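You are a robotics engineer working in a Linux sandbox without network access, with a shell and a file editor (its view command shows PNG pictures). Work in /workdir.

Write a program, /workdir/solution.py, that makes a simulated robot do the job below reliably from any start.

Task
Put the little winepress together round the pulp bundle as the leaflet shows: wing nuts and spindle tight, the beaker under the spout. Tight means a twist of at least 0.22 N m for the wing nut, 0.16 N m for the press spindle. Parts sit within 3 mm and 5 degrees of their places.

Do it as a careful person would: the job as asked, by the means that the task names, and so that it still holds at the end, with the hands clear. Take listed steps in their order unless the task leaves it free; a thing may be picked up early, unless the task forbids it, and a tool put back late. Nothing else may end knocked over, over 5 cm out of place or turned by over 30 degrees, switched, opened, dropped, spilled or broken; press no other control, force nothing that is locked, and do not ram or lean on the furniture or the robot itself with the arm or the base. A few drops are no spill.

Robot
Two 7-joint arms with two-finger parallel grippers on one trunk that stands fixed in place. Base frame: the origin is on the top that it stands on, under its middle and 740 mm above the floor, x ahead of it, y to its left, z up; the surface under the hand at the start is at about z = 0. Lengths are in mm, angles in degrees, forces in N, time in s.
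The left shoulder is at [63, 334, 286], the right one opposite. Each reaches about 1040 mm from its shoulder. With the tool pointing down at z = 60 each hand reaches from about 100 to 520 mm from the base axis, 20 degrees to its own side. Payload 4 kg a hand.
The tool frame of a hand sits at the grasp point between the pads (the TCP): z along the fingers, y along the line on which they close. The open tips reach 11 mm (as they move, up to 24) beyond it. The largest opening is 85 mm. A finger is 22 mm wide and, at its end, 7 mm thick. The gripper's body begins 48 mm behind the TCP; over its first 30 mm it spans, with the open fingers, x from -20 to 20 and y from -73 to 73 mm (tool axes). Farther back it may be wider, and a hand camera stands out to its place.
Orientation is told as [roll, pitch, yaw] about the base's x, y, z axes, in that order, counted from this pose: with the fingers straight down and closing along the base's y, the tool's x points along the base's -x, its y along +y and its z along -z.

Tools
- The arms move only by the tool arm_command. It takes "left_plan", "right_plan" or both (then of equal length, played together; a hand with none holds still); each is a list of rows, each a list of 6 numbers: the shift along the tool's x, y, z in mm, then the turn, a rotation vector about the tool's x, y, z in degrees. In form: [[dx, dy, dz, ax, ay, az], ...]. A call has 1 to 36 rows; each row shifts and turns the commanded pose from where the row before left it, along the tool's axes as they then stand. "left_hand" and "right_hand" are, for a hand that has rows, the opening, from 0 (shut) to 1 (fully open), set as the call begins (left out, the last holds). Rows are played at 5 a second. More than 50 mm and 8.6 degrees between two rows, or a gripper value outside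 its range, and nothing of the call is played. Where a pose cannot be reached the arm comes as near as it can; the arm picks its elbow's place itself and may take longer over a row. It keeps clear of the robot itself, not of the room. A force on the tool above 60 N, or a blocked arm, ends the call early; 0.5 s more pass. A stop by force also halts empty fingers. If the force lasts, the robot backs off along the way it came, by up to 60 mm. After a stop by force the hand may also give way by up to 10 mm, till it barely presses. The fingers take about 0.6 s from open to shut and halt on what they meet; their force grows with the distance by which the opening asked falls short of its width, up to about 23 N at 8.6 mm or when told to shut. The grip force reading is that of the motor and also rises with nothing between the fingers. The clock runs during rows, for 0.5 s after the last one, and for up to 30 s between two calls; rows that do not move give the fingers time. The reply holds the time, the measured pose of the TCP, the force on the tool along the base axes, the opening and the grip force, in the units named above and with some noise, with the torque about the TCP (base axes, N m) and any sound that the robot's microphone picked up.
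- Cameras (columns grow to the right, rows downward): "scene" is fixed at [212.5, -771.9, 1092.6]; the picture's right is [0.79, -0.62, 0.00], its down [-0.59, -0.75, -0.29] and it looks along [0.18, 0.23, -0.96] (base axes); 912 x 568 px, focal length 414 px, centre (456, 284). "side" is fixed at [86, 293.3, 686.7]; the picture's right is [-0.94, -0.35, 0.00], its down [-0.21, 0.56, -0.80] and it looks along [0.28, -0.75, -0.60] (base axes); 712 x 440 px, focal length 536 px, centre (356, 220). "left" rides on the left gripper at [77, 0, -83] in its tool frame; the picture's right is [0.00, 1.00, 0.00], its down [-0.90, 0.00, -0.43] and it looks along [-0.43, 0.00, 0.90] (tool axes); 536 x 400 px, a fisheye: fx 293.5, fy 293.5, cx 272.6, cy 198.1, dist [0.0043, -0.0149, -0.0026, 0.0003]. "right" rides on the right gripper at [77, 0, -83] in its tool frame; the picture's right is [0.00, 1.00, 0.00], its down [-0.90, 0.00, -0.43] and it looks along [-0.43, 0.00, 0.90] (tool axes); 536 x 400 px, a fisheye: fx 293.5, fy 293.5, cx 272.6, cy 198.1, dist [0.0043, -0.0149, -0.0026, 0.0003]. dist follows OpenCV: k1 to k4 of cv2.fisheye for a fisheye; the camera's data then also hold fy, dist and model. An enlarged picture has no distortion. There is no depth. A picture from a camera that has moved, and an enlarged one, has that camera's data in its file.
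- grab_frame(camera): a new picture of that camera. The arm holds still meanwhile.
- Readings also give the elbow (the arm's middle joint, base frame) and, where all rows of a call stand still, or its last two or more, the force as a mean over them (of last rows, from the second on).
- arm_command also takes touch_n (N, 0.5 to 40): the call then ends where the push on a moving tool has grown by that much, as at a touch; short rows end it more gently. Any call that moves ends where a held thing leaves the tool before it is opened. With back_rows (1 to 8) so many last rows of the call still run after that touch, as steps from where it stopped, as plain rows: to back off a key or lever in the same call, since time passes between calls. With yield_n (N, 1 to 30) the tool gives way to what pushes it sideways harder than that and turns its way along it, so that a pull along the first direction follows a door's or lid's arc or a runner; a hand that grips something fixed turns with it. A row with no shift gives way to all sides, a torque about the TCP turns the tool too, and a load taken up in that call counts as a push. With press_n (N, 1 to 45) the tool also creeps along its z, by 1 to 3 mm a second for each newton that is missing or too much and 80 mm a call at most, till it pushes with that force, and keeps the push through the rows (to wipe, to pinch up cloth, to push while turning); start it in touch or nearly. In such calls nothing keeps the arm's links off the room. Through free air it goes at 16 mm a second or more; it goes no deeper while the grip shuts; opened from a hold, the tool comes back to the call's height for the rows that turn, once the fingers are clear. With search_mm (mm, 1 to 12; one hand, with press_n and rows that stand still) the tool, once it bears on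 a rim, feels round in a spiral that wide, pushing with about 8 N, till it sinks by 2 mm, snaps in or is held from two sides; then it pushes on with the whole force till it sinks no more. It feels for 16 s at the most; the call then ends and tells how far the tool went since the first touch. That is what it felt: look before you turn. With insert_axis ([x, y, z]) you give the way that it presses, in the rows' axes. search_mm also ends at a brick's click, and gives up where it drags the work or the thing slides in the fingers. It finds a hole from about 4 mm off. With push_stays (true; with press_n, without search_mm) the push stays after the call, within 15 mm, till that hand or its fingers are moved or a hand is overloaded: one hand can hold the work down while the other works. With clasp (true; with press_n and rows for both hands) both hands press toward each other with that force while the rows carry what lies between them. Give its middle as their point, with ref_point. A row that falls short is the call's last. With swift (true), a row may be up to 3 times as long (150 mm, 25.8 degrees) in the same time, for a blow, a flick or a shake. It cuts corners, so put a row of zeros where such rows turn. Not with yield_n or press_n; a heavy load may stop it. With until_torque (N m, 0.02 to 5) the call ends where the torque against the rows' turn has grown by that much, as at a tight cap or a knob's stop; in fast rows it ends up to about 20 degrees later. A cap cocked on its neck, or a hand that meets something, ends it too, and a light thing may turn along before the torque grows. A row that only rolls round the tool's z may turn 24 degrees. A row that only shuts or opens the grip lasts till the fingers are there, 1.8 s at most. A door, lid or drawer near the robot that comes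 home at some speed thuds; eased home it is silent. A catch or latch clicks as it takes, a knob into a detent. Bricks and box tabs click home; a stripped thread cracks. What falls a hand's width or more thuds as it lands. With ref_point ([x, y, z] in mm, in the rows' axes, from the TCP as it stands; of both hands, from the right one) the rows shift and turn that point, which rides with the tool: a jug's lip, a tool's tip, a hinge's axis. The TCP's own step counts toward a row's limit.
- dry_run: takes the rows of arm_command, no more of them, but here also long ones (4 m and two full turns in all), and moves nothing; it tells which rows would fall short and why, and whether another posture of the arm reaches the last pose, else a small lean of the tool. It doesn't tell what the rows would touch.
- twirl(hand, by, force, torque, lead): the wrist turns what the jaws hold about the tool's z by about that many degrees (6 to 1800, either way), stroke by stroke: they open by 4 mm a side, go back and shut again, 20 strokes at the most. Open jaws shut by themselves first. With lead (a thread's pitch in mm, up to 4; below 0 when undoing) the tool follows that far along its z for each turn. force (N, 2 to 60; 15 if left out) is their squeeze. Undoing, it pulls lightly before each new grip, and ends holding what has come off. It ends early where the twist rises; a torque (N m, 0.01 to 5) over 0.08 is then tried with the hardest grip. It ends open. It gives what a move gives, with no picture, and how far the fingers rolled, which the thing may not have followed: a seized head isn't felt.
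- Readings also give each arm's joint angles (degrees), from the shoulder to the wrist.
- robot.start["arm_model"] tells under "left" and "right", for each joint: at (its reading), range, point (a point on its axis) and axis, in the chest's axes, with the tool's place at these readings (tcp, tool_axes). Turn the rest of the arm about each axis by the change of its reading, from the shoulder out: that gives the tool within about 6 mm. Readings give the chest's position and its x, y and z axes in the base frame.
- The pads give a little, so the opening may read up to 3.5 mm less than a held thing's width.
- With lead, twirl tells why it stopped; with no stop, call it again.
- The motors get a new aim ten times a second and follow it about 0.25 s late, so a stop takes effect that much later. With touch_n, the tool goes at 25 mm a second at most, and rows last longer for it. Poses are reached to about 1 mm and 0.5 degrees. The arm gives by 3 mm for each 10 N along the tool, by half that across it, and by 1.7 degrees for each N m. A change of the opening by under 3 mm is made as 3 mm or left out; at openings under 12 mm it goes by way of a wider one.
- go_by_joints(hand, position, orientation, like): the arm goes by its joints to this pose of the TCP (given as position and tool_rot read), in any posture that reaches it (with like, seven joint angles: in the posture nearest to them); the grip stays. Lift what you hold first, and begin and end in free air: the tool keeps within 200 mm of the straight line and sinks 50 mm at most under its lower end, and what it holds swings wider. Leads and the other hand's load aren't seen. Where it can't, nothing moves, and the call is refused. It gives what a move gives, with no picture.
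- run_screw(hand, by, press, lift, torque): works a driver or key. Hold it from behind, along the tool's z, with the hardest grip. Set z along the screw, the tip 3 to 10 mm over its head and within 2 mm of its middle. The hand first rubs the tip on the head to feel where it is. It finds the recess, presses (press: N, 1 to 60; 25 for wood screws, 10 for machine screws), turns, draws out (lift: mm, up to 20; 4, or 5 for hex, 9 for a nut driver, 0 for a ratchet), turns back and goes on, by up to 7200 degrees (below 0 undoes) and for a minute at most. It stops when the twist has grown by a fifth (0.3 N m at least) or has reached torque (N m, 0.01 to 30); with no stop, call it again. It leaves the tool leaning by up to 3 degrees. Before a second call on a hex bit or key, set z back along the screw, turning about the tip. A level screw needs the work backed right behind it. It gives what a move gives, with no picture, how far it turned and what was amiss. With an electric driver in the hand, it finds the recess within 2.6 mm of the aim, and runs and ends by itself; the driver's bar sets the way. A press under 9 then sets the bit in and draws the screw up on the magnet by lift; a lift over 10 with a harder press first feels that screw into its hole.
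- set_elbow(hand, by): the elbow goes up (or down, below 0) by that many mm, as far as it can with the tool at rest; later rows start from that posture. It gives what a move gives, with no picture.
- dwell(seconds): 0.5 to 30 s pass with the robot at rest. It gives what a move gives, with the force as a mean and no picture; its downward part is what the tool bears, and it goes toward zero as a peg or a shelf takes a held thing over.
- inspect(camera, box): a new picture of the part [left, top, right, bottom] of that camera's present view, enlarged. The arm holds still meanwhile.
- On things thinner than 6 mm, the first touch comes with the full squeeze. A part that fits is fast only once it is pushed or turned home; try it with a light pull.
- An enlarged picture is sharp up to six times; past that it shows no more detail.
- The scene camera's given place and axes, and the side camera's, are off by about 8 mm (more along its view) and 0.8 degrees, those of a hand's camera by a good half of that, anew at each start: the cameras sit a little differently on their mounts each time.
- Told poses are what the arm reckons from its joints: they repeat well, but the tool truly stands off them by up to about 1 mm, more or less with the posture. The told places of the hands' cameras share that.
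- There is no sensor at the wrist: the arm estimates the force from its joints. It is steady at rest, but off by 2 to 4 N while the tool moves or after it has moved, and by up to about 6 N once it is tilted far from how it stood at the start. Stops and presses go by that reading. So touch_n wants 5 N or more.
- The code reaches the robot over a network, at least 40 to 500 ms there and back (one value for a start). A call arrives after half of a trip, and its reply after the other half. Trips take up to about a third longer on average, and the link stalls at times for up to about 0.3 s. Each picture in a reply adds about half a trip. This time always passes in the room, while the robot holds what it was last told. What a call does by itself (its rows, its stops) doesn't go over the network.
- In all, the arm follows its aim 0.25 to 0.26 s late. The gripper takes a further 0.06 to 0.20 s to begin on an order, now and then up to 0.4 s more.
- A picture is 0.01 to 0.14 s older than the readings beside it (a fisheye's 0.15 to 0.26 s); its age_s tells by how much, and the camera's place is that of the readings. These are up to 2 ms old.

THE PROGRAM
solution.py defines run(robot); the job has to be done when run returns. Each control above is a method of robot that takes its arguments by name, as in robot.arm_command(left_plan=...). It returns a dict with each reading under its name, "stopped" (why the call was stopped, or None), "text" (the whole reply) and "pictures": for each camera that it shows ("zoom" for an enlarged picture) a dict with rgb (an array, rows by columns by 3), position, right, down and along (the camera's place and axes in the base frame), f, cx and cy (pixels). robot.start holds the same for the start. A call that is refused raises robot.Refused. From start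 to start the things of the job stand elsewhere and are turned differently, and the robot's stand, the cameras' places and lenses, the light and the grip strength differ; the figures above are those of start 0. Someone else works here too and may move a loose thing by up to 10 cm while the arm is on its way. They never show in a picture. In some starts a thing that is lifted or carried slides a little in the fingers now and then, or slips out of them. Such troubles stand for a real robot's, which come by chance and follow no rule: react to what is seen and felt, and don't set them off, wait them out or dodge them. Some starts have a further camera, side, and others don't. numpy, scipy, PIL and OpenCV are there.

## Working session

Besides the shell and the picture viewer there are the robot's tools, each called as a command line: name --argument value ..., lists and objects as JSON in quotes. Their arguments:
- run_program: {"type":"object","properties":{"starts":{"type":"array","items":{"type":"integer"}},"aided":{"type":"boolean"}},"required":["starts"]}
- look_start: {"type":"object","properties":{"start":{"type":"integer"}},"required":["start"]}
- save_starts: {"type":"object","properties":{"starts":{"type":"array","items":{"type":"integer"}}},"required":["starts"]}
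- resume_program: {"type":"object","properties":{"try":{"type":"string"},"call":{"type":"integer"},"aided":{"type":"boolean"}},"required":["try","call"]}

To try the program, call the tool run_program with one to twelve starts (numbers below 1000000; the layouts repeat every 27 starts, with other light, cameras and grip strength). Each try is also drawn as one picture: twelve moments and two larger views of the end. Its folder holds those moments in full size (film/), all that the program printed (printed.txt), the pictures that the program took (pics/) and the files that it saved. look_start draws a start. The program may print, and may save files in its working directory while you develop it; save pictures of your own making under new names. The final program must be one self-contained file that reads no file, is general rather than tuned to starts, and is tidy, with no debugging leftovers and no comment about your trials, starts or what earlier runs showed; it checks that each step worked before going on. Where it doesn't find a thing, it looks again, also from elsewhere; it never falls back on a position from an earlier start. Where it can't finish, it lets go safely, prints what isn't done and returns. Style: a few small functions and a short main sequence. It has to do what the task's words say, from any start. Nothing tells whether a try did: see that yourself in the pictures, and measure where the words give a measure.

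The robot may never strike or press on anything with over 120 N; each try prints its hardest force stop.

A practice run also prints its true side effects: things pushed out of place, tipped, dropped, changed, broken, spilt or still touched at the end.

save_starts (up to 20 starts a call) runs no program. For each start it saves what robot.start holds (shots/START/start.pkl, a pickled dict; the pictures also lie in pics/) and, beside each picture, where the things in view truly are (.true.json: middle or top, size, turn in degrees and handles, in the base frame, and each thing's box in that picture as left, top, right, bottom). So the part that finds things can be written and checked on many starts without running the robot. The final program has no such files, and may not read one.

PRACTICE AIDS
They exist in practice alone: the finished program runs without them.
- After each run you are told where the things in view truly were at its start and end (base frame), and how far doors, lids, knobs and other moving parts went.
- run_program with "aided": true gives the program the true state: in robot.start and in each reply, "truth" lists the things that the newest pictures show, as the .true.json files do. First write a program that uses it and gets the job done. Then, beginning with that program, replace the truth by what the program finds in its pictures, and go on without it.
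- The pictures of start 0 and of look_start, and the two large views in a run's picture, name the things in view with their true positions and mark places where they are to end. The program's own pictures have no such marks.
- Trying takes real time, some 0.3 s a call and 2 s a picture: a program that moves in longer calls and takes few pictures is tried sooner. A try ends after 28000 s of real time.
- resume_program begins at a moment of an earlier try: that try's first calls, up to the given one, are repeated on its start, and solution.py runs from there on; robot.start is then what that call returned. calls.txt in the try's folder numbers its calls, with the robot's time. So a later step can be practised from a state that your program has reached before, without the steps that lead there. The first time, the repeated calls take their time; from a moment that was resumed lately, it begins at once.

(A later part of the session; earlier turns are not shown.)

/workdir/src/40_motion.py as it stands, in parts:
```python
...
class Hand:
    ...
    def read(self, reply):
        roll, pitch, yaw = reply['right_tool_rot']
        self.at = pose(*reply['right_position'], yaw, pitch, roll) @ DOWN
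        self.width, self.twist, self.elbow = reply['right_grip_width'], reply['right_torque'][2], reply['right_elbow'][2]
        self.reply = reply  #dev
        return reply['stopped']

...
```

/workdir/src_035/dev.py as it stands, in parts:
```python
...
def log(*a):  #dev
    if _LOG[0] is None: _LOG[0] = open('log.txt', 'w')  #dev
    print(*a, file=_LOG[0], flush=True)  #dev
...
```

run_program --starts '[96,98,99,103,104,107,84,85,87,90,91,105]'

```text
start 96: the program ran to its end; ended at 1321 s after 684 calls; force stops 0; side effects: none; picture: runs/036_start96/film.png
truly, at the start (base frame, mm): winepress base middle [385.0, -522.0, 101.0], turned -89.0 degrees; oak stave middle [223.0, -169.0, 52.0], turned -102.0 degrees; oak stave middle [212.0, -220.0, 52.0], turned -102.0 degrees; oak stave middle [202.0, -271.0, 52.0], turned -102.0 degrees; oak stave middle [270.0, -179.0, 52.0], turned -102.0 degrees; oak stave middle [259.0, -230.0, 52.0], turned -102.0 degrees; oak stave middle [249.0, -281.0, 52.0], turned -102.0 degrees; oak stave middle [317.0, -189.0, 52.0], turned -102.0 degrees; oak stave middle [306.0, -240.0, 52.0], turned -102.0 degrees; oak stave middle [296.0, -291.0, 52.0], turned -102.0 degrees; tied pulp bundle middle [330.0, -746.0, 32.0], turned -63.0 degrees; steel hoop middle [454.0, -256.0, 10.0], turned 14.0 degrees; wooden follower middle [226.0, -910.0, 22.0], turned 61.0 degrees; crossbeam middle [436.0, -840.0, 9.0], turned -87.0 degrees; juice beaker middle [169.0, -425.0, 19.0], turned -151.0 degrees; wing nut middle [525.0, -752.0, 10.0], turned -41.0 degrees
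truly, at the end (base frame, mm): winepress base middle [385.0, -522.0, 101.0], turned -89.0 degrees; oak stave middle [357.0, -542.0, 105.0], turned 110.0 degrees; oak stave middle [458.0, -483.0, 105.0], turned 131.0 degrees; oak stave middle [422.0, -463.0, 105.0], turned 171.0 degrees; oak stave middle [472.0, -521.0, 105.0], turned 91.0 degrees; oak stave middle [383.0, -573.0, 105.0], turned 150.0 degrees; oak stave middle [423.0, -580.0, 105.0], turned -170.0 degrees; oak stave middle [458.0, -559.0, 105.0], turned -129.0 degrees; oak stave middle [356.0, -502.0, 105.0], turned -109.0 degrees; oak stave middle [382.0, -470.0, 105.0], turned 31.0 degrees; tied pulp bundle middle [411.0, -521.0, 106.0], turned -137.0 degrees; steel hoop middle [414.0, -521.0, 146.0], turned -75.0 degrees; wooden follower middle [412.0, -521.0, 136.0], turned 75.0 degrees; crossbeam middle [413.0, -523.0, 181.0], turned -89.0 degrees; juice beaker middle [169.0, -425.0, 19.0], turned -151.0 degrees; wing nut middle [411.0, -397.0, 201.0], turned -42.0 degrees
Stopped: the arm has no way there. Not done: spindle, tightening the spindle, beaker

start 98: the program ran to its end; ended at 1438 s after 678 calls; force stops 0; side effects: none; picture: runs/036_start98/film.png
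truly, at the start (base frame, mm): winepress base middle [345.0, -449.0, 101.0], turned -94.0 degrees; oak stave middle [132.0, -148.0, 52.0], turned -77.0 degrees; oak stave middle [144.0, -199.0, 52.0], turned -77.0 degrees; oak stave middle [155.0, -250.0, 52.0], turned -77.0 degrees; oak stave middle [179.0, -138.0, 52.0], turned -77.0 degrees; oak stave middle [190.0, -188.0, 52.0], turned -77.0 degrees; oak stave middle [202.0, -239.0, 52.0], turned -77.0 degrees; oak stave middle [225.0, -127.0, 52.0], turned -77.0 degrees; oak stave middle [237.0, -177.0, 52.0], turned -77.0 degrees; oak stave middle [249.0, -228.0, 52.0], turned -77.0 degrees; tied pulp bundle middle [96.0, -503.0, 28.0], turned 131.0 degrees; steel hoop middle [404.0, -149.0, 10.0], turned -97.0 degrees; wooden follower middle [42.0, -675.0, 22.0], turned -123.0 degrees; crossbeam middle [598.0, -714.0, 9.0], turned 99.0 degrees; juice beaker middle [122.0, -871.0, 19.0], turned 160.0 degrees; wing nut middle [494.0, -677.0, 10.0], turned 116.0 degrees
truly, at the end (base frame, mm): winepress base middle [345.0, -449.0, 101.0], turned -94.0 degrees; oak stave middle [346.0, -397.0, 105.0], turned -154.0 degrees; oak stave middle [377.0, -510.0, 105.0], turned -175.0 degrees; oak stave middle [387.0, -394.0, 105.0], turned 165.0 degrees; oak stave middle [315.0, -467.0, 105.0], turned 105.0 degrees; oak stave middle [338.0, -500.0, 105.0], turned 145.0 degrees; oak stave middle [420.0, -417.0, 105.0], turned 126.0 degrees; oak stave middle [318.0, -426.0, 105.0], turned 65.0 degrees; oak stave middle [431.0, -456.0, 105.0], turned -95.0 degrees; oak stave middle [414.0, -493.0, 105.0], turned -135.0 degrees; tied pulp bundle middle [371.0, -452.0, 106.0], turned 171.0 degrees; steel hoop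 middle [372.0, -450.0, 146.0], turned -165.0 degrees; wooden follower middle [371.0, -451.0, 136.0], turned -128.0 degrees; crossbeam middle [371.0, -452.0, 181.0], turned 86.0 degrees; juice beaker middle [255.0, -442.0, 23.0], turned 70.0 degrees; wing nut middle [382.0, -327.0, 201.0], turned -18.0 degrees
The winepress is together.

start 99: the program ran to its end; ended at 1238 s after 628 calls; force stops 0; side effects: none; picture: runs/036_start99/film.png
truly, at the start (base frame, mm): winepress base middle [375.0, -521.0, 101.0], turned -100.0 degrees; oak stave middle [168.0, -197.0, 52.0], turned -89.0 degrees; oak stave middle [169.0, -249.0, 52.0], turned -89.0 degrees; oak stave middle [170.0, -301.0, 52.0], turned -89.0 degrees; oak stave middle [216.0, -196.0, 52.0], turned -89.0 degrees; oak stave middle [217.0, -248.0, 52.0], turned -89.0 degrees; oak stave middle [218.0, -300.0, 52.0], turned -89.0 degrees; oak stave middle [264.0, -195.0, 52.0], turned -89.0 degrees; oak stave middle [265.0, -247.0, 52.0], turned -89.0 degrees; oak stave middle [266.0, -299.0, 52.0], turned -89.0 degrees; tied pulp bundle middle [250.0, -762.0, 34.0], turned -91.0 degrees; steel hoop middle [439.0, -237.0, 10.0], turned -169.0 degrees; wooden follower middle [85.0, -860.0, 22.0], turned -107.0 degrees; crossbeam middle [515.0, -727.0, 9.0], turned -5.0 degrees; juice beaker middle [140.0, -465.0, 19.0], turned 129.0 degrees; wing nut middle [165.0, -562.0, 10.0], turned -47.0 degrees
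truly, at the end (base frame, mm): winepress base middle [376.0, -522.0, 101.0], turned -100.0 degrees; oak stave middle [402.0, -587.0, 105.0], turned 180.0 degrees; oak stave middle [423.0, -472.0, 105.0], turned 160.0 degrees; oak stave middle [351.0, -497.0, 105.0], turned -120.0 degrees; oak stave middle [364.0, -573.0, 105.0], turned 140.0 degrees; oak stave middle [454.0, -498.0, 105.0], turned 119.0 degrees; oak stave middle [441.0, -573.0, 105.0], turned -140.0 degrees; oak stave middle [343.0, -538.0, 105.0], turned 100.0 degrees; oak stave middle [383.0, -471.0, 105.0], turned -160.0 degrees; oak stave middle [461.0, -538.0, 105.0], turned 80.0 degrees; tied pulp bundle middle [402.0, -527.0, 106.0], turned -162.0 degrees; steel hoop middle [403.0, -528.0, 146.0], turned -122.0 degrees; wooden follower middle [402.0, -529.0, 136.0], turned -103.0 degrees; crossbeam middle [402.0, -527.0, 181.0], turned -100.0 degrees; juice beaker middle [289.0, -506.0, 23.0], turned 49.0 degrees; wing nut middle [425.0, -404.0, 201.0], turned 144.0 degrees
The winepress is together.

start 103: the program ran to its end; ended at 1236 s after 647 calls; force stops 0; side effects: none; picture: runs/036_start103/film.png
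truly, at the start (base frame, mm): winepress base middle [307.0, -520.0, 101.0], turned -92.0 degrees; oak stave middle [149.0, -178.0, 52.0], turned -94.0 degrees; oak stave middle [146.0, -230.0, 52.0], turned -94.0 degrees; oak stave middle [143.0, -282.0, 52.0], turned -94.0 degrees; oak stave middle [197.0, -181.0, 52.0], turned -94.0 degrees; oak stave middle [194.0, -233.0, 52.0], turned -94.0 degrees; oak stave middle [191.0, -285.0, 52.0], turned -94.0 degrees; oak stave middle [245.0, -184.0, 52.0], turned -94.0 degrees; oak stave middle [242.0, -236.0, 52.0], turned -94.0 degrees; oak stave middle [238.0, -288.0, 52.0], turned -94.0 degrees; tied pulp bundle middle [238.0, -748.0, 34.0], turned -77.0 degrees; steel hoop middle [393.0, -227.0, 10.0], turned -74.0 degrees; wooden follower middle [220.0, -910.0, 22.0], turned 52.0 degrees; crossbeam middle [463.0, -829.0, 9.0], turned -94.0 degrees; juice beaker middle [551.0, -634.0, 19.0], turned 18.0 degrees; wing nut middle [97.0, -645.0, 10.0], turned -2.0 degrees
truly, at the end (base frame, mm): winepress base middle [307.0, -520.0, 101.0], turned -92.0 degrees; oak stave middle [393.0, -523.0, 105.0], turned 88.0 degrees; oak stave middle [347.0, -463.0, 105.0], turned 168.0 degrees; oak stave middle [279.0, -499.0, 105.0], turned -112.0 degrees; oak stave middle [303.0, -571.0, 105.0], turned 148.0 degrees; oak stave middle [342.0, -579.0, 105.0], turned -172.0 degrees; oak stave middle [381.0, -484.0, 105.0], turned 128.0 degrees; oak stave middle [277.0, -539.0, 105.0], turned 108.0 degrees; oak stave middle [306.0, -468.0, 105.0], turned -152.0 degrees; oak stave middle [378.0, -560.0, 105.0], turned -132.0 degrees; tied pulp bundle middle [334.0, -520.0, 106.0], turned -140.0 degrees; steel hoop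 middle [335.0, -520.0, 146.0], turned -14.0 degrees; wooden follower middle [335.0, -521.0, 136.0], turned 36.0 degrees; crossbeam middle [334.0, -521.0, 181.0], turned -92.0 degrees; juice beaker middle [218.0, -515.0, 23.0], turned 15.0 degrees; wing nut middle [329.0, -646.0, 201.0], turned 107.0 degrees
The winepress is together.

start 104: the program ran to its end; ended at 1417 s after 688 calls; force stops 0; side effects: none; picture: runs/036_start104/film.png
truly, at the start (base frame, mm): winepress base middle [342.0, -486.0, 101.0], turned -91.0 degrees; oak stave middle [192.0, -192.0, 52.0], turned -83.0 degrees; oak stave middle [199.0, -243.0, 52.0], turned -83.0 degrees; oak stave middle [205.0, -295.0, 52.0], turned -83.0 degrees; oak stave middle [240.0, -185.0, 52.0], turned -83.0 degrees; oak stave middle [246.0, -237.0, 52.0], turned -83.0 degrees; oak stave middle [253.0, -288.0, 52.0], turned -83.0 degrees; oak stave middle [287.0, -179.0, 52.0], turned -83.0 degrees; oak stave middle [294.0, -231.0, 52.0], turned -83.0 degrees; oak stave middle [301.0, -282.0, 52.0], turned -83.0 degrees; tied pulp bundle middle [117.0, -679.0, 28.0], turned 148.0 degrees; steel hoop middle [420.0, -175.0, 10.0], turned -1.0 degrees; wooden follower middle [226.0, -909.0, 22.0], turned -120.0 degrees; crossbeam middle [467.0, -819.0, 9.0], turned -95.0 degrees; juice beaker middle [133.0, -519.0, 19.0], turned -9.0 degrees; wing nut middle [568.0, -678.0, 10.0], turned -103.0 degrees
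truly, at the end (base frame, mm): winepress base middle [342.0, -485.0, 101.0], turned -91.0 degrees; oak stave middle [339.0, -537.0, 105.0], turned 150.0 degrees; oak stave middle [415.0, -447.0, 105.0], turned 130.0 degrees; oak stave middle [380.0, -427.0, 105.0], turned 169.0 degrees; oak stave middle [313.0, -505.0, 105.0], turned -70.0 degrees; oak stave middle [428.0, -486.0, 105.0], turned 89.0 degrees; oak stave middle [379.0, -544.0, 105.0], turned -171.0 degrees; oak stave middle [414.0, -524.0, 105.0], turned 49.0 degrees; oak stave middle [313.0, -464.0, 105.0], turned 69.0 degrees; oak stave middle [340.0, -433.0, 105.0], turned 29.0 degrees; tied pulp bundle middle [370.0, -485.0, 106.0], turned 87.0 degrees; steel hoop middle [369.0, -484.0, 146.0], turned -75.0 degrees; wooden follower middle [370.0, -485.0, 136.0], turned -120.0 degrees; crossbeam middle [369.0, -486.0, 181.0], turned -90.0 degrees; juice beaker middle [254.0, -484.0, 23.0], turned -120.0 degrees; wing nut middle [370.0, -360.0, 201.0], turned 150.0 degrees
The winepress is together.

start 107: the program ran to its end; ended at 1238 s after 591 calls; force stops 0; side effects: none; picture: runs/036_start107/film.png
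truly, at the start (base frame, mm): winepress base middle [305.0, -86.0, 101.0], turned -1.0 degrees; oak stave middle [128.0, 205.0, 52.0], turned -79.0 degrees; oak stave middle [138.0, 154.0, 52.0], turned -79.0 degrees; oak stave middle [148.0, 103.0, 52.0], turned -79.0 degrees; oak stave middle [175.0, 214.0, 52.0], turned -79.0 degrees; oak stave middle [185.0, 163.0, 52.0], turned -79.0 degrees; oak stave middle [195.0, 112.0, 52.0], turned -79.0 degrees; oak stave middle [222.0, 223.0, 52.0], turned -79.0 degrees; oak stave middle [232.0, 172.0, 52.0], turned -79.0 degrees; oak stave middle [242.0, 121.0, 52.0], turned -79.0 degrees; tied pulp bundle middle [257.0, -313.0, 33.0], turned 98.0 degrees; steel hoop middle [407.0, 147.0, 10.0], turned -160.0 degrees; wooden follower middle [167.0, -510.0, 22.0], turned -66.0 degrees; crossbeam middle [635.0, -414.0, 9.0], turned -85.0 degrees; juice beaker middle [137.0, -255.0, 19.0], turned -20.0 degrees; wing nut middle [386.0, -299.0, 10.0], turned 103.0 degrees
truly, at the end (base frame, mm): winepress base middle [305.0, -86.0, 101.0], turned -1.0 degrees; oak stave middle [344.0, -13.0, 105.0], turned 140.0 degrees; oak stave middle [306.0, 1.0, 105.0], turned 180.0 degrees; oak stave middle [267.0, -12.0, 105.0], turned -141.0 degrees; oak stave middle [246.0, -47.0, 105.0], turned 79.0 degrees; oak stave middle [285.0, -114.0, 105.0], turned 159.0 degrees; oak stave middle [325.0, -114.0, 105.0], turned -161.0 degrees; oak stave middle [364.0, -48.0, 105.0], turned -81.0 degrees; oak stave middle [253.0, -87.0, 105.0], turned -61.0 degrees; oak stave middle [357.0, -89.0, 105.0], turned -121.0 degrees; tied pulp bundle middle [304.0, -59.0, 106.0], turned 115.0 degrees; steel hoop middle [305.0, -57.0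, 146.0], turned 159.0 degrees; wooden follower middle [305.0, -57.0, 136.0], turned 11.0 degrees; crossbeam middle [304.0, -59.0, 181.0], turned 180.0 degrees; juice beaker middle [304.0, -174.0, 23.0], turned -141.0 degrees; wing nut middle [430.0, -60.0, 201.0], turned -178.0 degrees
The winepress is together.

start 84: the program ran to its end; ended at 1250 s after 655 calls; force stops 0; side effects: none; picture: runs/036_start84/film.png
truly, at the start (base frame, mm): winepress base middle [347.0, -323.0, 101.0], turned 1.0 degrees; oak stave middle [125.0, -4.0, 52.0], turned -73.0 degrees; oak stave middle [140.0, -54.0, 52.0], turned -73.0 degrees; oak stave middle [156.0, -103.0, 52.0], turned -73.0 degrees; oak stave middle [170.0, 10.0, 52.0], turned -73.0 degrees; oak stave middle [186.0, -39.0, 52.0], turned -73.0 degrees; oak stave middle [202.0, -89.0, 52.0], turned -73.0 degrees; oak stave middle [216.0, 25.0, 52.0], turned -73.0 degrees; oak stave middle [232.0, -25.0, 52.0], turned -73.0 degrees; oak stave middle [247.0, -75.0, 52.0], turned -73.0 degrees; tied pulp bundle middle [267.0, -543.0, 34.0], turned -103.0 degrees; steel hoop middle [409.0, -12.0, 10.0], turned -112.0 degrees; wooden follower middle [82.0, -671.0, 22.0], turned 145.0 degrees; crossbeam middle [572.0, -519.0, 9.0], turned 174.0 degrees; juice beaker middle [245.0, -740.0, 19.0], turned 44.0 degrees; wing nut middle [380.0, -533.0, 10.0], turned -46.0 degrees
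truly, at the end (base frame, mm): winepress base middle [347.0, -324.0, 101.0], turned 1.0 degrees; oak stave middle [296.0, -328.0, 105.0], turned 121.0 degrees; oak stave middle [308.0, -252.0, 105.0], turned -139.0 degrees; oak stave middle [328.0, -353.0, 105.0], turned 161.0 degrees; oak stave middle [288.0, -288.0, 105.0], turned -100.0 degrees; oak stave middle [368.0, -352.0, 105.0], turned -159.0 degrees; oak stave middle [346.0, -238.0, 105.0], turned 1.0 degrees; oak stave middle [405.0, -286.0, 105.0], turned -79.0 degrees; oak stave middle [399.0, -326.0, 105.0], turned 61.0 degrees; oak stave middle [384.0, -252.0, 105.0], turned 141.0 degrees; tied pulp bundle middle [346.0, -297.0, 106.0], turned -147.0 degrees; steel hoop middle [346.0, -296.0, 146.0], turned 156.0 degrees; wooden follower middle [347.0, -298.0, 136.0], turned 131.0 degrees; crossbeam middle [347.0, -297.0, 181.0], turned -179.0 degrees; juice beaker middle [347.0, -413.0, 23.0], turned -1.0 degrees; wing nut middle [472.0, -295.0, 201.0], turned 128.0 degrees
The winepress is together.

start 85: the program ran to its end; ended at 1104 s after 582 calls; force stops 0; side effects: none; picture: runs/036_start85/film.png
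truly, at the start (base frame, mm): winepress base middle [354.0, -451.0, 101.0], turned -89.0 degrees; oak stave middle [156.0, -135.0, 52.0], turned -94.0 degrees; oak stave middle [152.0, -187.0, 52.0], turned -94.0 degrees; oak stave middle [148.0, -239.0, 52.0], turned -94.0 degrees; oak stave middle [204.0, -139.0, 52.0], turned -94.0 degrees; oak stave middle [200.0, -191.0, 52.0], turned -94.0 degrees; oak stave middle [196.0, -243.0, 52.0], turned -94.0 degrees; oak stave middle [252.0, -143.0, 52.0], turned -94.0 degrees; oak stave middle [248.0, -194.0, 52.0], turned -94.0 degrees; oak stave middle [244.0, -246.0, 52.0], turned -94.0 degrees; tied pulp bundle middle [87.0, -629.0, 28.0], turned 20.0 degrees; steel hoop middle [425.0, -165.0, 10.0], turned 28.0 degrees; wooden follower middle [242.0, -896.0, 22.0], turned 22.0 degrees; crossbeam middle [445.0, -775.0, 9.0], turned -90.0 degrees; juice beaker middle [174.0, -401.0, 19.0], turned 111.0 degrees; wing nut middle [352.0, -666.0, 10.0], turned -49.0 degrees
truly, at the end (base frame, mm): winepress base middle [354.0, -451.0, 101.0], turned -89.0 degrees; oak stave middle [325.0, -472.0, 105.0], turned 111.0 degrees; oak stave middle [392.0, -509.0, 105.0], turned -169.0 degrees; oak stave middle [390.0, -391.0, 105.0], turned 172.0 degrees; oak stave middle [427.0, -488.0, 105.0], turned -129.0 degrees; oak stave middle [352.0, -503.0, 105.0], turned 151.0 degrees; oak stave middle [425.0, -411.0, 105.0], turned 131.0 degrees; oak stave middle [324.0, -431.0, 105.0], turned 71.0 degrees; oak stave middle [349.0, -400.0, 105.0], turned -149.0 degrees; oak stave middle [440.0, -449.0, 105.0], turned 91.0 degrees; tied pulp bundle middle [380.0, -452.0, 106.0], turned -9.0 degrees; steel hoop middle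 [382.0, -451.0, 146.0], turned 121.0 degrees; wooden follower middle [381.0, -451.0, 136.0], turned 22.0 degrees; crossbeam middle [381.0, -451.0, 181.0], turned -89.0 degrees; juice beaker middle [264.0, -452.0, 23.0], turned 65.0 degrees; wing nut middle [378.0, -325.0, 201.0], turned 161.0 degrees
The winepress is together.

start 87: the program ran to its end; ended at 1387 s after 621 calls; force stops 0; side effects: none; picture: runs/036_start87/film.png
truly, at the start (base frame, mm): winepress base middle [344.0, -451.0, 101.0], turned -86.0 degrees; oak stave middle [172.0, -143.0, 52.0], turned -91.0 degrees; oak stave middle [170.0, -195.0, 52.0], turned -91.0 degrees; oak stave middle [169.0, -247.0, 52.0], turned -91.0 degrees; oak stave middle [220.0, -144.0, 52.0], turned -91.0 degrees; oak stave middle [218.0, -196.0, 52.0], turned -91.0 degrees; oak stave middle [217.0, -248.0, 52.0], turned -91.0 degrees; oak stave middle [268.0, -145.0, 52.0], turned -91.0 degrees; oak stave middle [266.0, -197.0, 52.0], turned -91.0 degrees; oak stave middle [265.0, -249.0, 52.0], turned -91.0 degrees; tied pulp bundle middle [24.0, -693.0, 28.0], turned -123.0 degrees; steel hoop middle [396.0, -171.0, 10.0], turned 78.0 degrees; wooden follower middle [196.0, -852.0, 22.0], turned 177.0 degrees; crossbeam middle [533.0, -661.0, 9.0], turned -92.0 degrees; juice beaker middle [68.0, -541.0, 19.0], turned 5.0 degrees; wing nut middle [400.0, -752.0, 10.0], turned 168.0 degrees
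truly, at the end (base frame, mm): winepress base middle [343.0, -450.0, 101.0], turned -86.0 degrees; oak stave middle [317.0, -473.0, 105.0], turned 114.0 degrees; oak stave middle [413.0, -407.0, 105.0], turned 134.0 degrees; oak stave middle [377.0, -389.0, 105.0], turned 174.0 degrees; oak stave middle [430.0, -443.0, 105.0], turned 94.0 degrees; oak stave middle [345.0, -502.0, 105.0], turned 154.0 degrees; oak stave middle [385.0, -506.0, 105.0], turned -166.0 degrees; oak stave middle [313.0, -432.0, 105.0], turned 74.0 degrees; oak stave middle [419.0, -482.0, 105.0], turned 55.0 degrees; oak stave middle [337.0, -399.0, 105.0], turned -146.0 degrees; tied pulp bundle middle [371.0, -448.0, 106.0], turned -179.0 degrees; steel hoop middle [371.0, -448.0, 146.0], turned 128.0 degrees; wooden follower middle [372.0, -448.0, 136.0], turned 166.0 degrees; crossbeam middle [371.0, -449.0, 181.0], turned -85.0 degrees; juice beaker middle [255.0, -458.0, 23.0], turned -30.0 degrees; wing nut middle [361.0, -324.0, 201.0], turned 156.0 degrees
The winepress is together.

start 90: the program ran to its end; ended at 1179 s after 626 calls; force stops 0; side effects: none; picture: runs/036_start90/film.png
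truly, at the start (base frame, mm): winepress base middle [344.0, -376.0, 101.0], turned -95.0 degrees; oak stave middle [171.0, 13.0, 52.0], turned -112.0 degrees; oak stave middle [152.0, -35.0, 52.0], turned -112.0 degrees; oak stave middle [132.0, -83.0, 52.0], turned -112.0 degrees; oak stave middle [216.0, -6.0, 52.0], turned -112.0 degrees; oak stave middle [196.0, -54.0, 52.0], turned -112.0 degrees; oak stave middle [176.0, -102.0, 52.0], turned -112.0 degrees; oak stave middle [260.0, -24.0, 52.0], turned -112.0 degrees; oak stave middle [240.0, -72.0, 52.0], turned -112.0 degrees; oak stave middle [220.0, -120.0, 52.0], turned -112.0 degrees; tied pulp bundle middle [65.0, -572.0, 28.0], turned 159.0 degrees; steel hoop middle [390.0, -107.0, 10.0], turned -101.0 degrees; wooden follower middle [214.0, -762.0, 22.0], turned -82.0 degrees; crossbeam middle [515.0, -652.0, 9.0], turned -1.0 degrees; juice beaker middle [136.0, -441.0, 19.0], turned -42.0 degrees; wing nut middle [549.0, -533.0, 10.0], turned 151.0 degrees
truly, at the end (base frame, mm): winepress base middle [344.0, -376.0, 101.0], turned -95.0 degrees; oak stave middle [386.0, -321.0, 105.0], turned 165.0 degrees; oak stave middle [313.0, -394.0, 105.0], turned 105.0 degrees; oak stave middle [346.0, -324.0, 105.0], turned -155.0 degrees; oak stave middle [430.0, -384.0, 105.0], turned 85.0 degrees; oak stave middle [413.0, -421.0, 105.0], turned -135.0 degrees; oak stave middle [336.0, -427.0, 105.0], turned 145.0 degrees; oak stave middle [376.0, -438.0, 105.0], turned -175.0 degrees; oak stave middle [317.0, -353.0, 105.0], turned -115.0 degrees; oak stave middle [419.0, -345.0, 105.0], turned 125.0 degrees; tied pulp bundle middle [370.0, -379.0, 106.0], turned -147.0 degrees; steel hoop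 middle [372.0, -379.0, 146.0], turned -135.0 degrees; wooden follower middle [371.0, -379.0, 136.0], turned -73.0 degrees; crossbeam middle [370.0, -379.0, 181.0], turned -95.0 degrees; juice beaker middle [136.0, -441.0, 19.0], turned -42.0 degrees; wing nut middle [360.0, -503.0, 201.0], turned 119.0 degrees
Stopped: the spindle is not to be seen. Not done: spindle, tightening the spindle, beaker

start 91: the program ran to its end; ended at 1209 s after 575 calls; force stops 0; side effects: none; picture: runs/036_start91/film.png
truly, at the start (base frame, mm): winepress base middle [313.0, -460.0, 101.0], turned -90.0 degrees; oak stave middle [124.0, -129.0, 52.0], turned -90.0 degrees; oak stave middle [124.0, -181.0, 52.0], turned -90.0 degrees; oak stave middle [124.0, -233.0, 52.0], turned -90.0 degrees; oak stave middle [172.0, -129.0, 52.0], turned -90.0 degrees; oak stave middle [172.0, -181.0, 52.0], turned -90.0 degrees; oak stave middle [172.0, -233.0, 52.0], turned -90.0 degrees; oak stave middle [220.0, -129.0, 52.0], turned -90.0 degrees; oak stave middle [220.0, -181.0, 52.0], turned -90.0 degrees; oak stave middle [220.0, -233.0, 52.0], turned -90.0 degrees; tied pulp bundle middle [254.0, -736.0, 33.0], turned -86.0 degrees; steel hoop middle [372.0, -197.0, 10.0], turned -57.0 degrees; wooden follower middle [13.0, -789.0, 22.0], turned 8.0 degrees; crossbeam middle [523.0, -698.0, 9.0], turned -90.0 degrees; juice beaker middle [145.0, -432.0, 19.0], turned -75.0 degrees; wing nut middle [107.0, -568.0, 10.0], turned -45.0 degrees
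truly, at the end (base frame, mm): winepress base middle [313.0, -460.0, 101.0], turned -90.0 degrees; oak stave middle [284.0, -480.0, 105.0], turned 110.0 degrees; oak stave middle [350.0, -519.0, 105.0], turned -170.0 degrees; oak stave middle [350.0, -401.0, 105.0], turned 170.0 degrees; oak stave middle [385.0, -498.0, 105.0], turned -130.0 degrees; oak stave middle [310.0, -512.0, 105.0], turned 150.0 degrees; oak stave middle [385.0, -422.0, 105.0], turned 130.0 degrees; oak stave middle [284.0, -440.0, 105.0], turned 70.0 degrees; oak stave middle [310.0, -408.0, 105.0], turned -150.0 degrees; oak stave middle [399.0, -460.0, 105.0], turned 90.0 degrees; tied pulp bundle middle [339.0, -460.0, 106.0], turned -177.0 degrees; steel hoop middle [340.0, -460.0, 146.0], turned 30.0 degrees; wooden follower middle [340.0, -461.0, 136.0], turned -7.0 degrees; crossbeam middle [339.0, -461.0, 181.0], turned -90.0 degrees; juice beaker middle [224.0, -459.0, 23.0], turned -119.0 degrees; wing nut middle [340.0, -335.0, 201.0], turned 152.0 degrees
The winepress is together.

start 105: the program ran to its end; ended at 703 s after 413 calls; force stops 0; side effects: none; picture: runs/036_start105/film.png
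truly, at the start (base frame, mm): winepress base middle [363.0, -410.0, 101.0], turned -90.0 degrees; oak stave middle [127.0, -90.0, 52.0], turned -94.0 degrees; oak stave middle [123.0, -142.0, 52.0], turned -94.0 degrees; oak stave middle [119.0, -194.0, 52.0], turned -94.0 degrees; oak stave middle [175.0, -93.0, 52.0], turned -94.0 degrees; oak stave middle [171.0, -145.0, 52.0], turned -94.0 degrees; oak stave middle [167.0, -197.0, 52.0], turned -94.0 degrees; oak stave middle [223.0, -97.0, 52.0], turned -94.0 degrees; oak stave middle [219.0, -149.0, 52.0], turned -94.0 degrees; oak stave middle [215.0, -201.0, 52.0], turned -94.0 degrees; tied pulp bundle middle [92.0, -629.0, 28.0], turned -46.0 degrees; steel hoop middle [418.0, -140.0, 10.0], turned -88.0 degrees; wooden follower middle [111.0, -775.0, 22.0], turned -174.0 degrees; crossbeam middle [554.0, -692.0, 9.0], turned 96.0 degrees; juice beaker middle [137.0, -461.0, 19.0], turned 28.0 degrees; wing nut middle [531.0, -414.0, 10.0], turned -154.0 degrees
truly, at the end (base frame, mm): winepress base middle [363.0, -410.0, 101.0], turned -90.0 degrees; oak stave middle [436.0, -448.0, 105.0], turned -130.0 degrees; oak stave middle [360.0, -462.0, 105.0], turned 150.0 degrees; oak stave middle [401.0, -352.0, 105.0], turned 170.0 degrees; oak stave middle [450.0, -410.0, 105.0], turned 90.0 degrees; oak stave middle [436.0, -372.0, 105.0], turned 130.0 degrees; oak stave middle [401.0, -469.0, 105.0], turned -170.0 degrees; oak stave middle [334.0, -390.0, 105.0], turned -110.0 degrees; oak stave middle [334.0, -431.0, 105.0], turned 110.0 degrees; oak stave middle [361.0, -358.0, 105.0], turned -150.0 degrees; tied pulp bundle middle [392.0, -410.0, 106.0], turned -90.0 degrees; steel hoop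 middle [391.0, -411.0, 146.0], turned 167.0 degrees; wooden follower middle [391.0, -411.0, 136.0], turned -159.0 degrees; crossbeam middle [389.0, -411.0, 181.0], turned 90.0 degrees; juice beaker middle [137.0, -461.0, 19.0], turned 28.0 degrees; wing nut middle [394.0, -550.0, 199.0], turned -169.0 degrees
Stopped: the nut is not to be seen. Not done: wing nuts, tightening the wing nuts, spindle, tightening the spindle, beaker
```

```bash
cd /workdir; python3 an.py 036 | cut -c1-620; grep -c ELBOW runs/036_*/log.txt | tr '\n' ' '
```

```text
036_start103 
  bundle0@134: L0.31 L0.33 H0.29 H0.23 put0.4 L0.24 off [-2.5 1.1 -0. ] 0.2 0.8 NUDGE L0.23 off [-1.8 1.8 0. ] -0.2 0.6 L0.29 off [-3. -1.2 0. ] 2.3 9.4 L0.23 off [-1.8 -0.9 0. ] 1.7 5.7 <the bundle sits badly@110> L0.24 L0.26 H0.25 H0.25 put0.2 L0.27 off [0.1 0.7 0. ] 1.1 0.4
  stave0@184: L0.5 L0.51 H0.49 H0.5 put13.1 FEEL() put-5.2 L0.49 off [-1.7 0.6 0. ] -1.6 1.2
  stave4@329: L0.49 L0.49 H0.56 H0.55 P0.36[0.2, 2.4, -0.1] put0.2 L0.49 off [-0. -0.5 0. ] 0.8 0.5
  stave5@364: L0.49 L0.53 H0.62 H0.48 P0.34[0.1, -2.6, 0.3] put0.1 L0.47 off [1. -1.1 0. ] 0.6 1.7
  hoop0@513: L0.61 L0.6 H0.55 H0.51 put-5.9 L0.55 off [1.8 0.1 0. ] 0.2 0.2 NUDGE L0.51 off [2.9 0.2 0. ] 0.6 0.2 L0.52 off [0.4 -0.7 0. ] 0.5 0.3 L0.54 off [0.8 -0.2 0. ] 0.2 0.3
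  beam0@579: L0.7 L0.71 H0.7 H0.64 put28.8 FEEL(it sank and bears agai) put-1.5 L0.63 off [0.1 -0. 0. ] -1.0 0.8
  nut0@647: stop L0.5 L0.53 H0.53 H0.53 put-0.4 L0.51 L0.52 H0.53 H0.49 put2.9 FEEL(it sank and bears agai) put-1.9 L0.46 off [-1. -0. -0.] -0.1 0.4
  nut1@715: stop L0.5 L0.51 H0.45 H0.47 put-1.0 L0.56 L0.54 H0.49 H0.47 P0.5[0.8, 2.7, 0.2] put-2.0 L0.46 off [1.3 -0.5 0. ] -0.1 1.2
  tightnut1@992: L0.5 str12 pr0.67 L0.44 P0.4[0.3, 2.1, 0.0] off [0.4 -0.3 0. ] -2.6 0.9
  beaker0@1233: L0.52 L0.52 H0.41 H0.48 P0.44[-2.6, 0.1, 0.1] put0.5 L0.52 off [2.2 -1.1 0. ] 0.3 0.6 NUDGE L0.4 off [4.8 2.5 0. ] 0.4 1.7 L0.4 off [1.3 0.4 0. ] 0.1 1.8 L0.41 off [-0.1 -0.2 0. ] -0.1 1.8 L0.56 off [-2.5 -0.5 0. ] 0.5 0.8 NUDGE L0.42 off [-0.8 3. 0. ] 0.1 1.9 L0.4 off [2.3 1. 0. ] 0.1 2.2 L0.53 off [0.3 0.1 0. ] 0.4 0.8
036_start104 
  bundle0@104: L0.3 L0.31 H0.28 H0.26 put-0.5 L0.25 off [1.2 0.7 0. ] 0.0 0.8
  stave4@295: L0.55 L0.54 H0.55 H0.57 P0.39[0.4, 2.6, -0.1] put0.2 L0.49 off [-0. 0.1 0. ] 0.9 0.5
  stave8@439: L0.59 L0.57 H0.54 H0.52 P0.35[1.6, -2.3, -0.0] put0.6 L0.47 off [0.1 0.4 0. ] 1.1 0.8
  hoop0@471: L0.6 L0.6 H0.53 H0.53 put-6.6 L0.6 off [0.1 1.4 0. ] 0.1 0.3
  nut0@775: stop L0.44 L0.52 H0.5 H0.49 put-1.3 stop L0.44 L0.44 {left the tool; the commanded pose is now the measu} SEARCH found[249 -930 9 91 21 -167] <the nut has slipped out@608> stop L0.46 L0.51 H0.5 H0.52 put-1.5 stop L0.39 L0.4 {left the tool; the commanded pose is now the measu} SEARCH found[434 -820 7 89 3 114] <the nut has slipped out@694> stop L0.48 L0.49 H0.47 H0.52 put-0.9 L0.54 L0.55 H0.49 H0.47 P0.37[-0.0, -2.8, 0.0] put1.0 L0.47 off [-0.6 0.7 0. ] -0.2 0.6
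  beaker0@1413: L0.38 L0.51 H0.43 H0.48 P0.46[-2.7, 2.6, 0.0] put-0.5 L0.51 off [0.7 -0.3 0. ] 0.9 0.7
036_start105 
  bundle0@97: L0.27 L0.28 H0.3 H0.22 put-0.3 L0.25 off [1.4 0.1 0. ] 0.4 0.1
  stave3@246: L0.58 L0.58 H0.62 H0.55 put15.8 FEEL() put-1.0 L0.44 off [-0. -0. 0.] -0.2 0.4
  stave4@311: L0.5 L0.48 H0.59 H0.48 put19.0 FEEL() H0.43 put1.0 L0.5 off [-0.6 -0.1 0. ] 0.6 0.3
  hoop0@479: L0.58 L0.58 H0.57 H0.49 put-6.5 L0.58 off [0.5 -1.5 0. ] 0.0 0.1
  beam0@550: L0.67 L0.65 H0.68 H0.62 put28.8 FEEL(it sank and bears agai) FEEL(it sank and bears agai) put-0.9 L0.61 off [-1. -0.5 0. ] -0.8 0.4
  END: stop L0.44 L0.47 H0.39 [-3.8 0.5 1.6 0.9 12.8 0.8] H0.44 put-3.2 stop L0.45 L0.45 H0.49 H0.53 put-2.6 L0.54 L0.54 H0.5 H0.51 put2.2 L0.15 <the nut sits badly@635> L0.09 SEARCH <UP the nut is not to be seen@689>
036_start107 
  bundle0@116: L0.27 L0.26 H0.24 H0.26 put1.5 L0.28 off [-0.4 -0.6 0. ] 1.1 0.5
  stave5@317: L0.38 L0.39 H0.32 H0.49 [-0.0 -0.0 3.9 0.1 -1.0 -0.1] put1.8 L0.44 off [0.1 0.4 0. ] 1.1 0.1
  stave6@371: L0.49 L0.48 H0.45 H0.55 put15.0 FEEL() put-3.8 L0.4 off [0.4 -0.1 0. ] 1.9 0.2
  hoop0@479: L0.49 L0.5 H0.5 H0.47 put-5.4 L0.54 off [0.3 0.8 -0. ] 0.8 0.2
  follower0@514: L0.54 L0.55 H0.42 H0.45 [1.0 0.0 3.6 -0.1 -0.1 0.2] put0.5 L0.47 off [0.2 0.7 0. ] 0.5 0.2
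  beam0@552: L0.67 L0.68 H0.66 [-1.9 -0.1 5.2 0.3 0.7 -0.0] H0.55 put29.8 FEEL(it sank and bears agai) put-0.4 L0.58 off [-1.6 -0.2 0. ] 0.6 0.6
  nut0@623: stop L0.46 L0.49 H0.44 H0.49 put0.3 L0.56 L0.54 H0.42 H0.37 put5.6 FEEL(it sank and bears agai) put0.7 L0.42 off [-0.3 -1. 0. ] 0.6 0.1
  beaker0@1234: L0.36 L0.42 H0.38 H0.36 put1.9 L0.49 off [0.1 2.8 0. ] 1.8 0.6 NUDGE L0.36 off [0.4 2.8 0.4] 1.4 0.5 L0.37 off [0.3 -0.1 0.4] 1.5 0.6 L0.48 off [0.3 0.1 0. ] 1.8 0.6
036_start84 
  bundle0@98: L0.3 L0.29 H0.31 H0.29 put0.7 L0.27 off [-1. -0.3 0. ] 0.7 1.2
  hoop0@418: L0.53 L0.54 H0.54 H0.49 put0.3 L0.55 off [-1.4 0.5 0. ] 0.5 0.5
  beam0@487: L0.69 L0.71 H0.66 H0.6 put29.5 FEEL(it sank and bears agai) put-0.6 L0.61 off [-1.6 -0.9 0. ] 0.1 1.0
  nut0@555: stop L0.49 L0.48 H0.51 H0.55 put-1.2 L0.57 L0.55 H0.49 H0.4 put5.1 FEEL(it sank and bears agai) put0.2 L0.47 off [-1.3 -0.8 0. ] 0.9 0.9
  nut1@646: stop L0.44 L0.46 H0.45 H0.45 put-1.8 stop L0.41 L0.41 H0.45 H0.53 put0.3 L0.59 L0.57 H0.48 H0.45 P0.57[0.7, 0.5, 0.0] put-2.1 L0.44 off [-0.3 -0.4 0. ] -0.7 1.5
  tightspindle0@1205: L0.33 str12 pr0.69 L0.49 P0.4[-1.1, -2.8, 1.7] off [-0.5 -1.2 0. ] 1.2 2.0
036_start85 
  bundle0@91: L0.28 L0.3 H0.28 H0.23 put-0.2 L0.25 off [-0.4 -1.5 0. ] 0.3 1.4
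  stave5@294: L0.54 L0.54 H0.54 [0.8 -0.3 4.1 0.0 -0.3 0.2] H0.49 put4.5 L0.46 off [-0.3 0.3 -0. ] 0.5 0.2
  stave6@326: L0.55 L0.51 H0.59 H0.53 [2.0 0.0 3.9 -0.3 -0.7 0.1] put1.0 L0.42 off [-0.8 -0.5 -0. ] 0.7 0.3
  hoop0@421: L0.58 L0.58 H0.56 H0.51 put-5.3 L0.53 off [0.6 -0.6 0. ] 0.1 0.4
  beam0@489: L0.67 L0.66 L0.63 L0.63 H0.64 H0.6 put29.6 FEEL(it sank and bears agai) put-0.3 L0.59 off [-0.3 -0.6 0. ] -0.8 0.5
  nut0@553: stop L0.48 L0.48 H0.48 H0.53 put-1.3 L0.55 L0.55 H0.55 H0.44 [-0.1 -0.0 0.3 -1.2 -1.0 -7.7] P0.42[2.3, -1.4, -0.2] H0.43 put2.5 FEEL(it sank and bears agai) put-3.3 L0.47 off [1. -0.5 0. ] -0.7 0.4
  nut1@622: stop L0.49 L0.5 H0.49 H0.51 put-1.7 L0.51 L0.52 H0.52 H0.52 [-0.0 0.0 0.0 0.5 0.0 5.3] put2.6 FEEL(it sank and bears agai) put-2.6 L0.34 off [-0.8 0.1 -0. ] -0.2 0.3
036_start87 
  bundle0@116: L0.27 L0.28 H0.25 H0.2 put0.6 L0.25 off [0.3 0.4 0. ] 0.5 1.0
  stave8@486: L0.48 L0.47 H0.48 H0.46 put0.3 L0.52 P0.25[-0.3, 0.0, 0.3] off [-1.2 0.2 0. ] 1.6 2.0
  hoop0@524: L0.57 L0.57 H0.51 H0.38 put-5.2 L0.48 off [0.1 0.2 0. ] 0.2 0.2
036_start90 
  bundle0@142: L0.26 L0.27 {left the tool; the commanded pose is now the measu} SEARCH found[64 -572 -1 0 1 0] <the bundle has slipped out@99> L0.27 L0.27 H0.24 H0.23 put-0.3 L0.25 off [-0.6 -1. 0. ] -0.3 0.7
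  stave6@374: L0.54 L0.54 H0.55 H0.47 [0.9 -0.0 8.1 -0.2 -1.0 -0.1] H0.47 put0.6 L0.49 off [-0.5 0.4 0. ] 1.0 0.4
  hoop0@471: L0.56 L0.56 H0.54 H0.53 put-6.3 L0.56 off [0.7 -1. 0. ] -0.2 0.1
  follower0@519: L0.57 L0.57 H0.46 H0.45 put-0.0 L0.47 off [1.6 -1.4 0. ] -0.4 0.2 NUDGE L0.37 off [1.8 -2.4 0. ] -0.6 0.3 L0.36 off [0.6 -0.2 0. ] -0.6 0.4 L0.47 off [0.2 -0.1 0. ] -0.5 0.1
  beam0@557: L0.69 L0.68 H0.62 H0.59 put29.2 FEEL(it sank and bears agai) put-0.8 L0.6 off [-0.7 0.6 0. ] -0.9 0.3
  nut0@627: stop L0.46 L0.47 H0.49 H0.51 put-3.4 L0.52 L0.51 H0.5 H0.45 P0.39[2.4, -1.0, 0.2] put3.9 FEEL(it sank and bears agai) put-3.1 L0.44 P0.39[-2.4, 0.5, -0.0] off [1.1 0.3 0. ] -1.7 0.3
  nut1@692: stop L0.48 L0.47 H0.44 H0.41 put-0.1 L0.5 L0.5 H0.49 H0.45 put3.8 FEEL(it sank and bears agai) put-2.3 L0.48 off [-0.5 0.4 0. ] -0.5 0.8
  END: L0.34 L0.34 {left the tool; the commanded pose is now the measu} SEARCH found[108 -699 13 96 8 -58] <the spindle has slipped out@1027> L0.36 L0.41 H0.46 [-1.4 -0.2 6.5 1.3 13.0 -2.5] H0.33 put17.1 FEEL(it sank and bears agai) put8.9 L0.26 off [-3.4 2.3 0. ] -9.2 17.5 <the spindle sits badly@1092> L0.14 SEARCH <UP the spindle is not to be seen@1156>
036_start91 
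  bundle0@108: L0.26 L0.25 H0.23 H0.22 put-0.7 L0.24 off [-1.1 -0.5 -0. ] 0.5 0.7
  hoop0@482: L0.58 L0.57 H0.57 H0.44 put-6.1 L0.52 off [-0.4 -0.1 0. ] 0.1 0.3
  nut0@625: stop L0.44 L0.49 H0.42 H0.53 put0.2 L0.53 L0.51 H0.48 H0.43 put3.6 FEEL(it sank and bears agai) put-3.1 L0.46 off [0.6 0. 0. ] -1.6 0.7
  spindle0@1022: L0.34 L0.35 H0.38 H0.45 P0.38[4.2, -3.0, 0.7] put3.6 L0.38 off [-0.4 0.1 0. ] 2.5 0.2
  tightspindle0@1169: L0.42 str12 pr0.7 L0.47 P0.44[-3.8, 2.1, -0.6] off [-0.4 -1. 0. ] 1.4 1.2
036_start96 
  bundle0@99: L0.29 L0.27 H0.27 H0.25 put0.5 L0.24 off [-0.9 0.6 0. ] 0.1 1.0
  stave8@473: L0.55 L0.55 {left the tool; the commanded pose is now the measu} SEARCH found[318 -191 4 0 1 76] <the stave has slipped out@407> L0.53 L0.55 H0.48 H0.48 [0.0 0.0 3.8 0.1 -0.1 -0.1] put-1.2 L0.4 off [-0.1 0.2 0. ] 1.2 0.2
  hoop0@504: L0.55 L0.55 H0.54 H0.46 put-7.2 L0.54 off [1.5 0.1 0. ] -0.3 0.1
  nut0@690: stop L0.5 L0.5 H0.48 H0.47 put-2.0 stop L0.39 L0.47 H0.23 [6.3 1.4 -0.3 1.0 -1.4 -1.4] <the nut is not held as it should be@610> H0.21 [7.9 0.5 -2.9 0.4 11.1 -0.6] put8.9 stop L0.11 SEARCH found[258 -918 -1 0 0 42] L0.55 L0.55 H0.48 H0.48 put-0.9 L0.44 off [-0.3 -0.4 0. ] -1.1 0.7
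  END: L0.34 L0.3 H0.39 {heard: thud } <stopped in row 5 (right hand): the held thing left the tool;@1060> SEARCH found[565 -738 68 179 -9 -50] stop L0.11 SEARCH found[566 -737 69 178 -9 -49] stop L0.1 SEARCH found[566 -738 68 178 -9 -50] L0.15 SEARCH found[565 -738 70 178 -8 -49] SEARCH found[566 -737 70 178 -8 -49] <the spindle cannot be gripped where it lies@1285> stop <the arm has no way there@1291> stop <the arm has no way there@1294> stop <the arm has no way there@1298> stop <the arm has no way there@1302> stop <the arm has no way there@1306> stop <the arm has no way there@1310> stop <the arm has no way the
036_start98 
  bundle0@125: L0.29 L0.28 H0.29 H0.31 put-0.4 L0.28 off [-2.2 -1.2 0. ] -0.4 0.6 NUDGE L0.32 off [-1.7 -1.9 0. ] 0.0 1.3 L0.31 off [0.1 -0.6 0. ] 0.1 1.2 L0.28 off [-0.7 0. 0. ] -0.3 0.9
  hoop0@510: L0.57 L0.57 H0.49 H0.54 put-2.0 L0.54 off [-0. 1.1 0. ] -0.3 0.1
  nut0@677: stop L0.51 L0.5 H0.53 <the arm has no way there@604> H0.54 put-0.0 stop L0.49 L0.49 H0.53 H0.54 put0.6 L0.5 L0.5 H0.54 H0.48 put-0.4 L0.51 off [0. 0.2 0. ] -0.5 0.4
  nut1@821: stop L0.52 L0.53 H0.49 <the arm has no way there@702> H0.5 put0.2 stop L0.43 L0.4 H0.42 H0.41 put-0.5 L0.53 L0.55 H0.49 H0.46 put1.9 L0.51 off [-3.9 -2.9 0. ] 1.0 16.1 <the nut sits badly@782> L0.52 L0.53 H0.45 [0.5 -0.3 -1.1 -13.0 -3.2 2.7] H0.44 put3.9 FEEL(it sank and bears agai) put-1.3 L0.46 off [1.6 0.4 0. ] -1.1 0.9
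  spindle0@1238: stop SEARCH found[339 -814 8 85 7 -95] <the spindle cannot be gripped where it lies@1148> stop L0.32 L0.34 H0.38 H0.36 put-1.4 L0.37 L0.38 H0.37 H0.34 P0.39[1.5, 2.5, 0.0] put-0.5 L0.39 off [-0.2 0.9 0.1] 0.6 0.8
  beaker0@1434: L0.48 L0.48 H0.38 [3.7 1.3 -1.2 -1.9 -0.4 -9.5] H0.41 put0.6 L0.53 off [-0.8 0. 0. ] 1.0 0.3
036_start99 
  bundle0@103: L0.33 L0.33 H0.29 H0.26 put-0.1 L0.27 off [-0.8 0.3 0. ] 1.2 0.6
  stave4@276: L0.57 L0.56 H0.63 H0.51 P0.42[-0.8, -2.7, 0.0] put-0.7 L0.53 off [0. -0. 0.] 0.7 0.1
  hoop0@453: L0.67 L0.66 H0.62 H0.51 [0.1 0.3 -0.7 4.7 0.9 0.3] put-5.7 L0.57 off [0.1 -0.2 0. ] 0.4 0.2
  beam0@523: L0.72 L0.72 H0.69 H0.62 put29.2 FEEL(it sank and bears agai) put-0.6 L0.65 off [-1.1 1. 0. ] -0.9 0.5
  nut0@596: stop L0.55 L0.54 H0.51 H0.56 put0.6 L0.56 L0.55 H0.52 H0.47 P0.47[2.3, -1.2, 0.3] put3.2 FEEL(it sank and bears agai) put-2.6 L0.48 off [1. 0.9 0. ] -0.1 0.4
  nut1@670: stop L0.53 L0.55 H0.54 H0.59 put-0.2 L0.56 L0.56 H0.52 H0.49 P0.42[-0.6, 2.6, -0.0] put3.9 FEEL() put-6.5 L0.47 off [-0.8 0.2 0. ] 0.5 0.8
  tightnut1@1004: L0.52 str9 pr-0.09 str12 pr0.48 L0.44 P0.45[1.1, -2.4, -0.0] off [0.5 0.4 0. ] -1.3 1.7
runs/036_start103/log.txt:5 runs/036_start104/log.txt:4 runs/036_start105/log.txt:0 runs/036_start107/log.txt:6 runs/036_start84/log.txt:2 runs/036_start85/log.txt:4 runs/036_start87/log.txt:2 runs/036_start90/log.txt:4 runs/036_start91/log.txt:3 runs/036_start96/log.txt:2 runs/036_start98/log.txt:1 runs/036_start99/log.txt:3 
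```

```bash
cd /workdir && grep -h "calibrated\|calibration fit" runs/035_start104/log.txt runs/036_start104/log.txt | cut -c1-150; cat > t35.py <<'E'
import glob,re,numpy as np
def nums(s): return [float(x) for x in re.findall(r'-?\d+\.?\d*',s)]
for b in ('030','031','033','035','036'):
    P=[];F=0;n=0;C=[];R=[]
    for d in sorted(glob.glob(f'runs/{b}_*')):
        L=open(d+'/log.txt').read()
        if 'STATE beam0' not in L: continue
        n+=1; F+=L.count('FEEL'); P+=[nums(l.split('moved')[1]) for l in L.split('\n') if l.startswith('press')]
        c=[nums(l) for l in L.split('\n') if l.startswith('calibrated')]; C.append(c[0][:6]); R.append(c[0][-1])
    P=np.array(P); print(b,n,'feel/run',round(F/n,1),'press rms',np.sqrt(np.mean(P.clip(-4,4)**2,0)).round(2),'cal mean',np.mean(C,0).round(2),'sd',np.std(C,0).round(2),'res',np.mean(R).round(2))
E
python3 t35.py
```

```text
calibration fit 0.64 
calibration fit 0.6 
calibration fit 0.61 
calibration fit 0.63 
calibration fit 0.61 
calibrated [1.08, 0.69, -1.89, -0.08, -0.09, -0.02, -2.49, -0.72, -0.01, 0.02, -0.01, -0.0] 0.2
calibration fit 0.36 [-1.6 -0.4  0.   0.   0.   0. ]
calibrated [1.08, 0.69, -1.89, -0.08, -0.09, -0.02, -2.49, -0.72, -0.01, 0.02, -0.01, -0.0] 0.2
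calibration fit 0.62 
calibration fit 0.59 
calibration fit 0.58 
calibration fit 0.59 
calibration fit 0.58 
calibrated [0.95, 1.37, -2.05, 0.01, -0.03, -0.05, -1.83, -1.1, -0.01, 0.03, -0.04, 0.08] 0.21
calibration fit 0.46 [ 1.7  0.5 -0.9  0.   0.  -0. ]
calibrated [0.19, 2.52, -1.93, 0.19, 0.09, -0.29, -1.87, -1.11, 0.02, 0.05, -0.06, 0.35] 0.39
030 6 feel/run 2.3 press rms [0.77 0.97 0.   0.   0.   0.25] cal mean [-0.23 -0.22  1.94 -0.04  0.03  0.01] sd [2.67 2.47 3.86 0.14 0.32 0.09] res 0.27
031 6 feel/run 2.0 press rms [0.66 0.9  0.54 0.   0.   0.21] cal mean [ 1.79  1.01 -0.78 -0.13  0.12 -0.02] sd [0.89 3.24 4.99 0.29 0.36 0.09] res 0.29
033 10 feel/run 2.6 press rms [0.75 0.69 0.58 0.   0.   0.21] cal mean [ 0.78 -0.66 -0.42 -0.03  0.03 -0.01] sd [3.28 2.02 3.94 0.38 0.31 0.1 ] res 0.26
035 7 feel/run 1.0 press rms [0.75 0.82 0.65 0.   0.   0.21] cal mean [ 1.04  0.02 -0.59 -0.12 -0.02 -0.01] sd [1.97 3.05 6.45 0.22 0.27 0.09] res 0.27
036 12 feel/run 2.0 press rms [0.71 0.8  0.62 0.   0.   0.22] cal mean [ 0.99  1.58 -0.68  0.08  0.06 -0.02] sd [2.61 3.03 5.91 0.3  0.23 0.09] res 0.3
```

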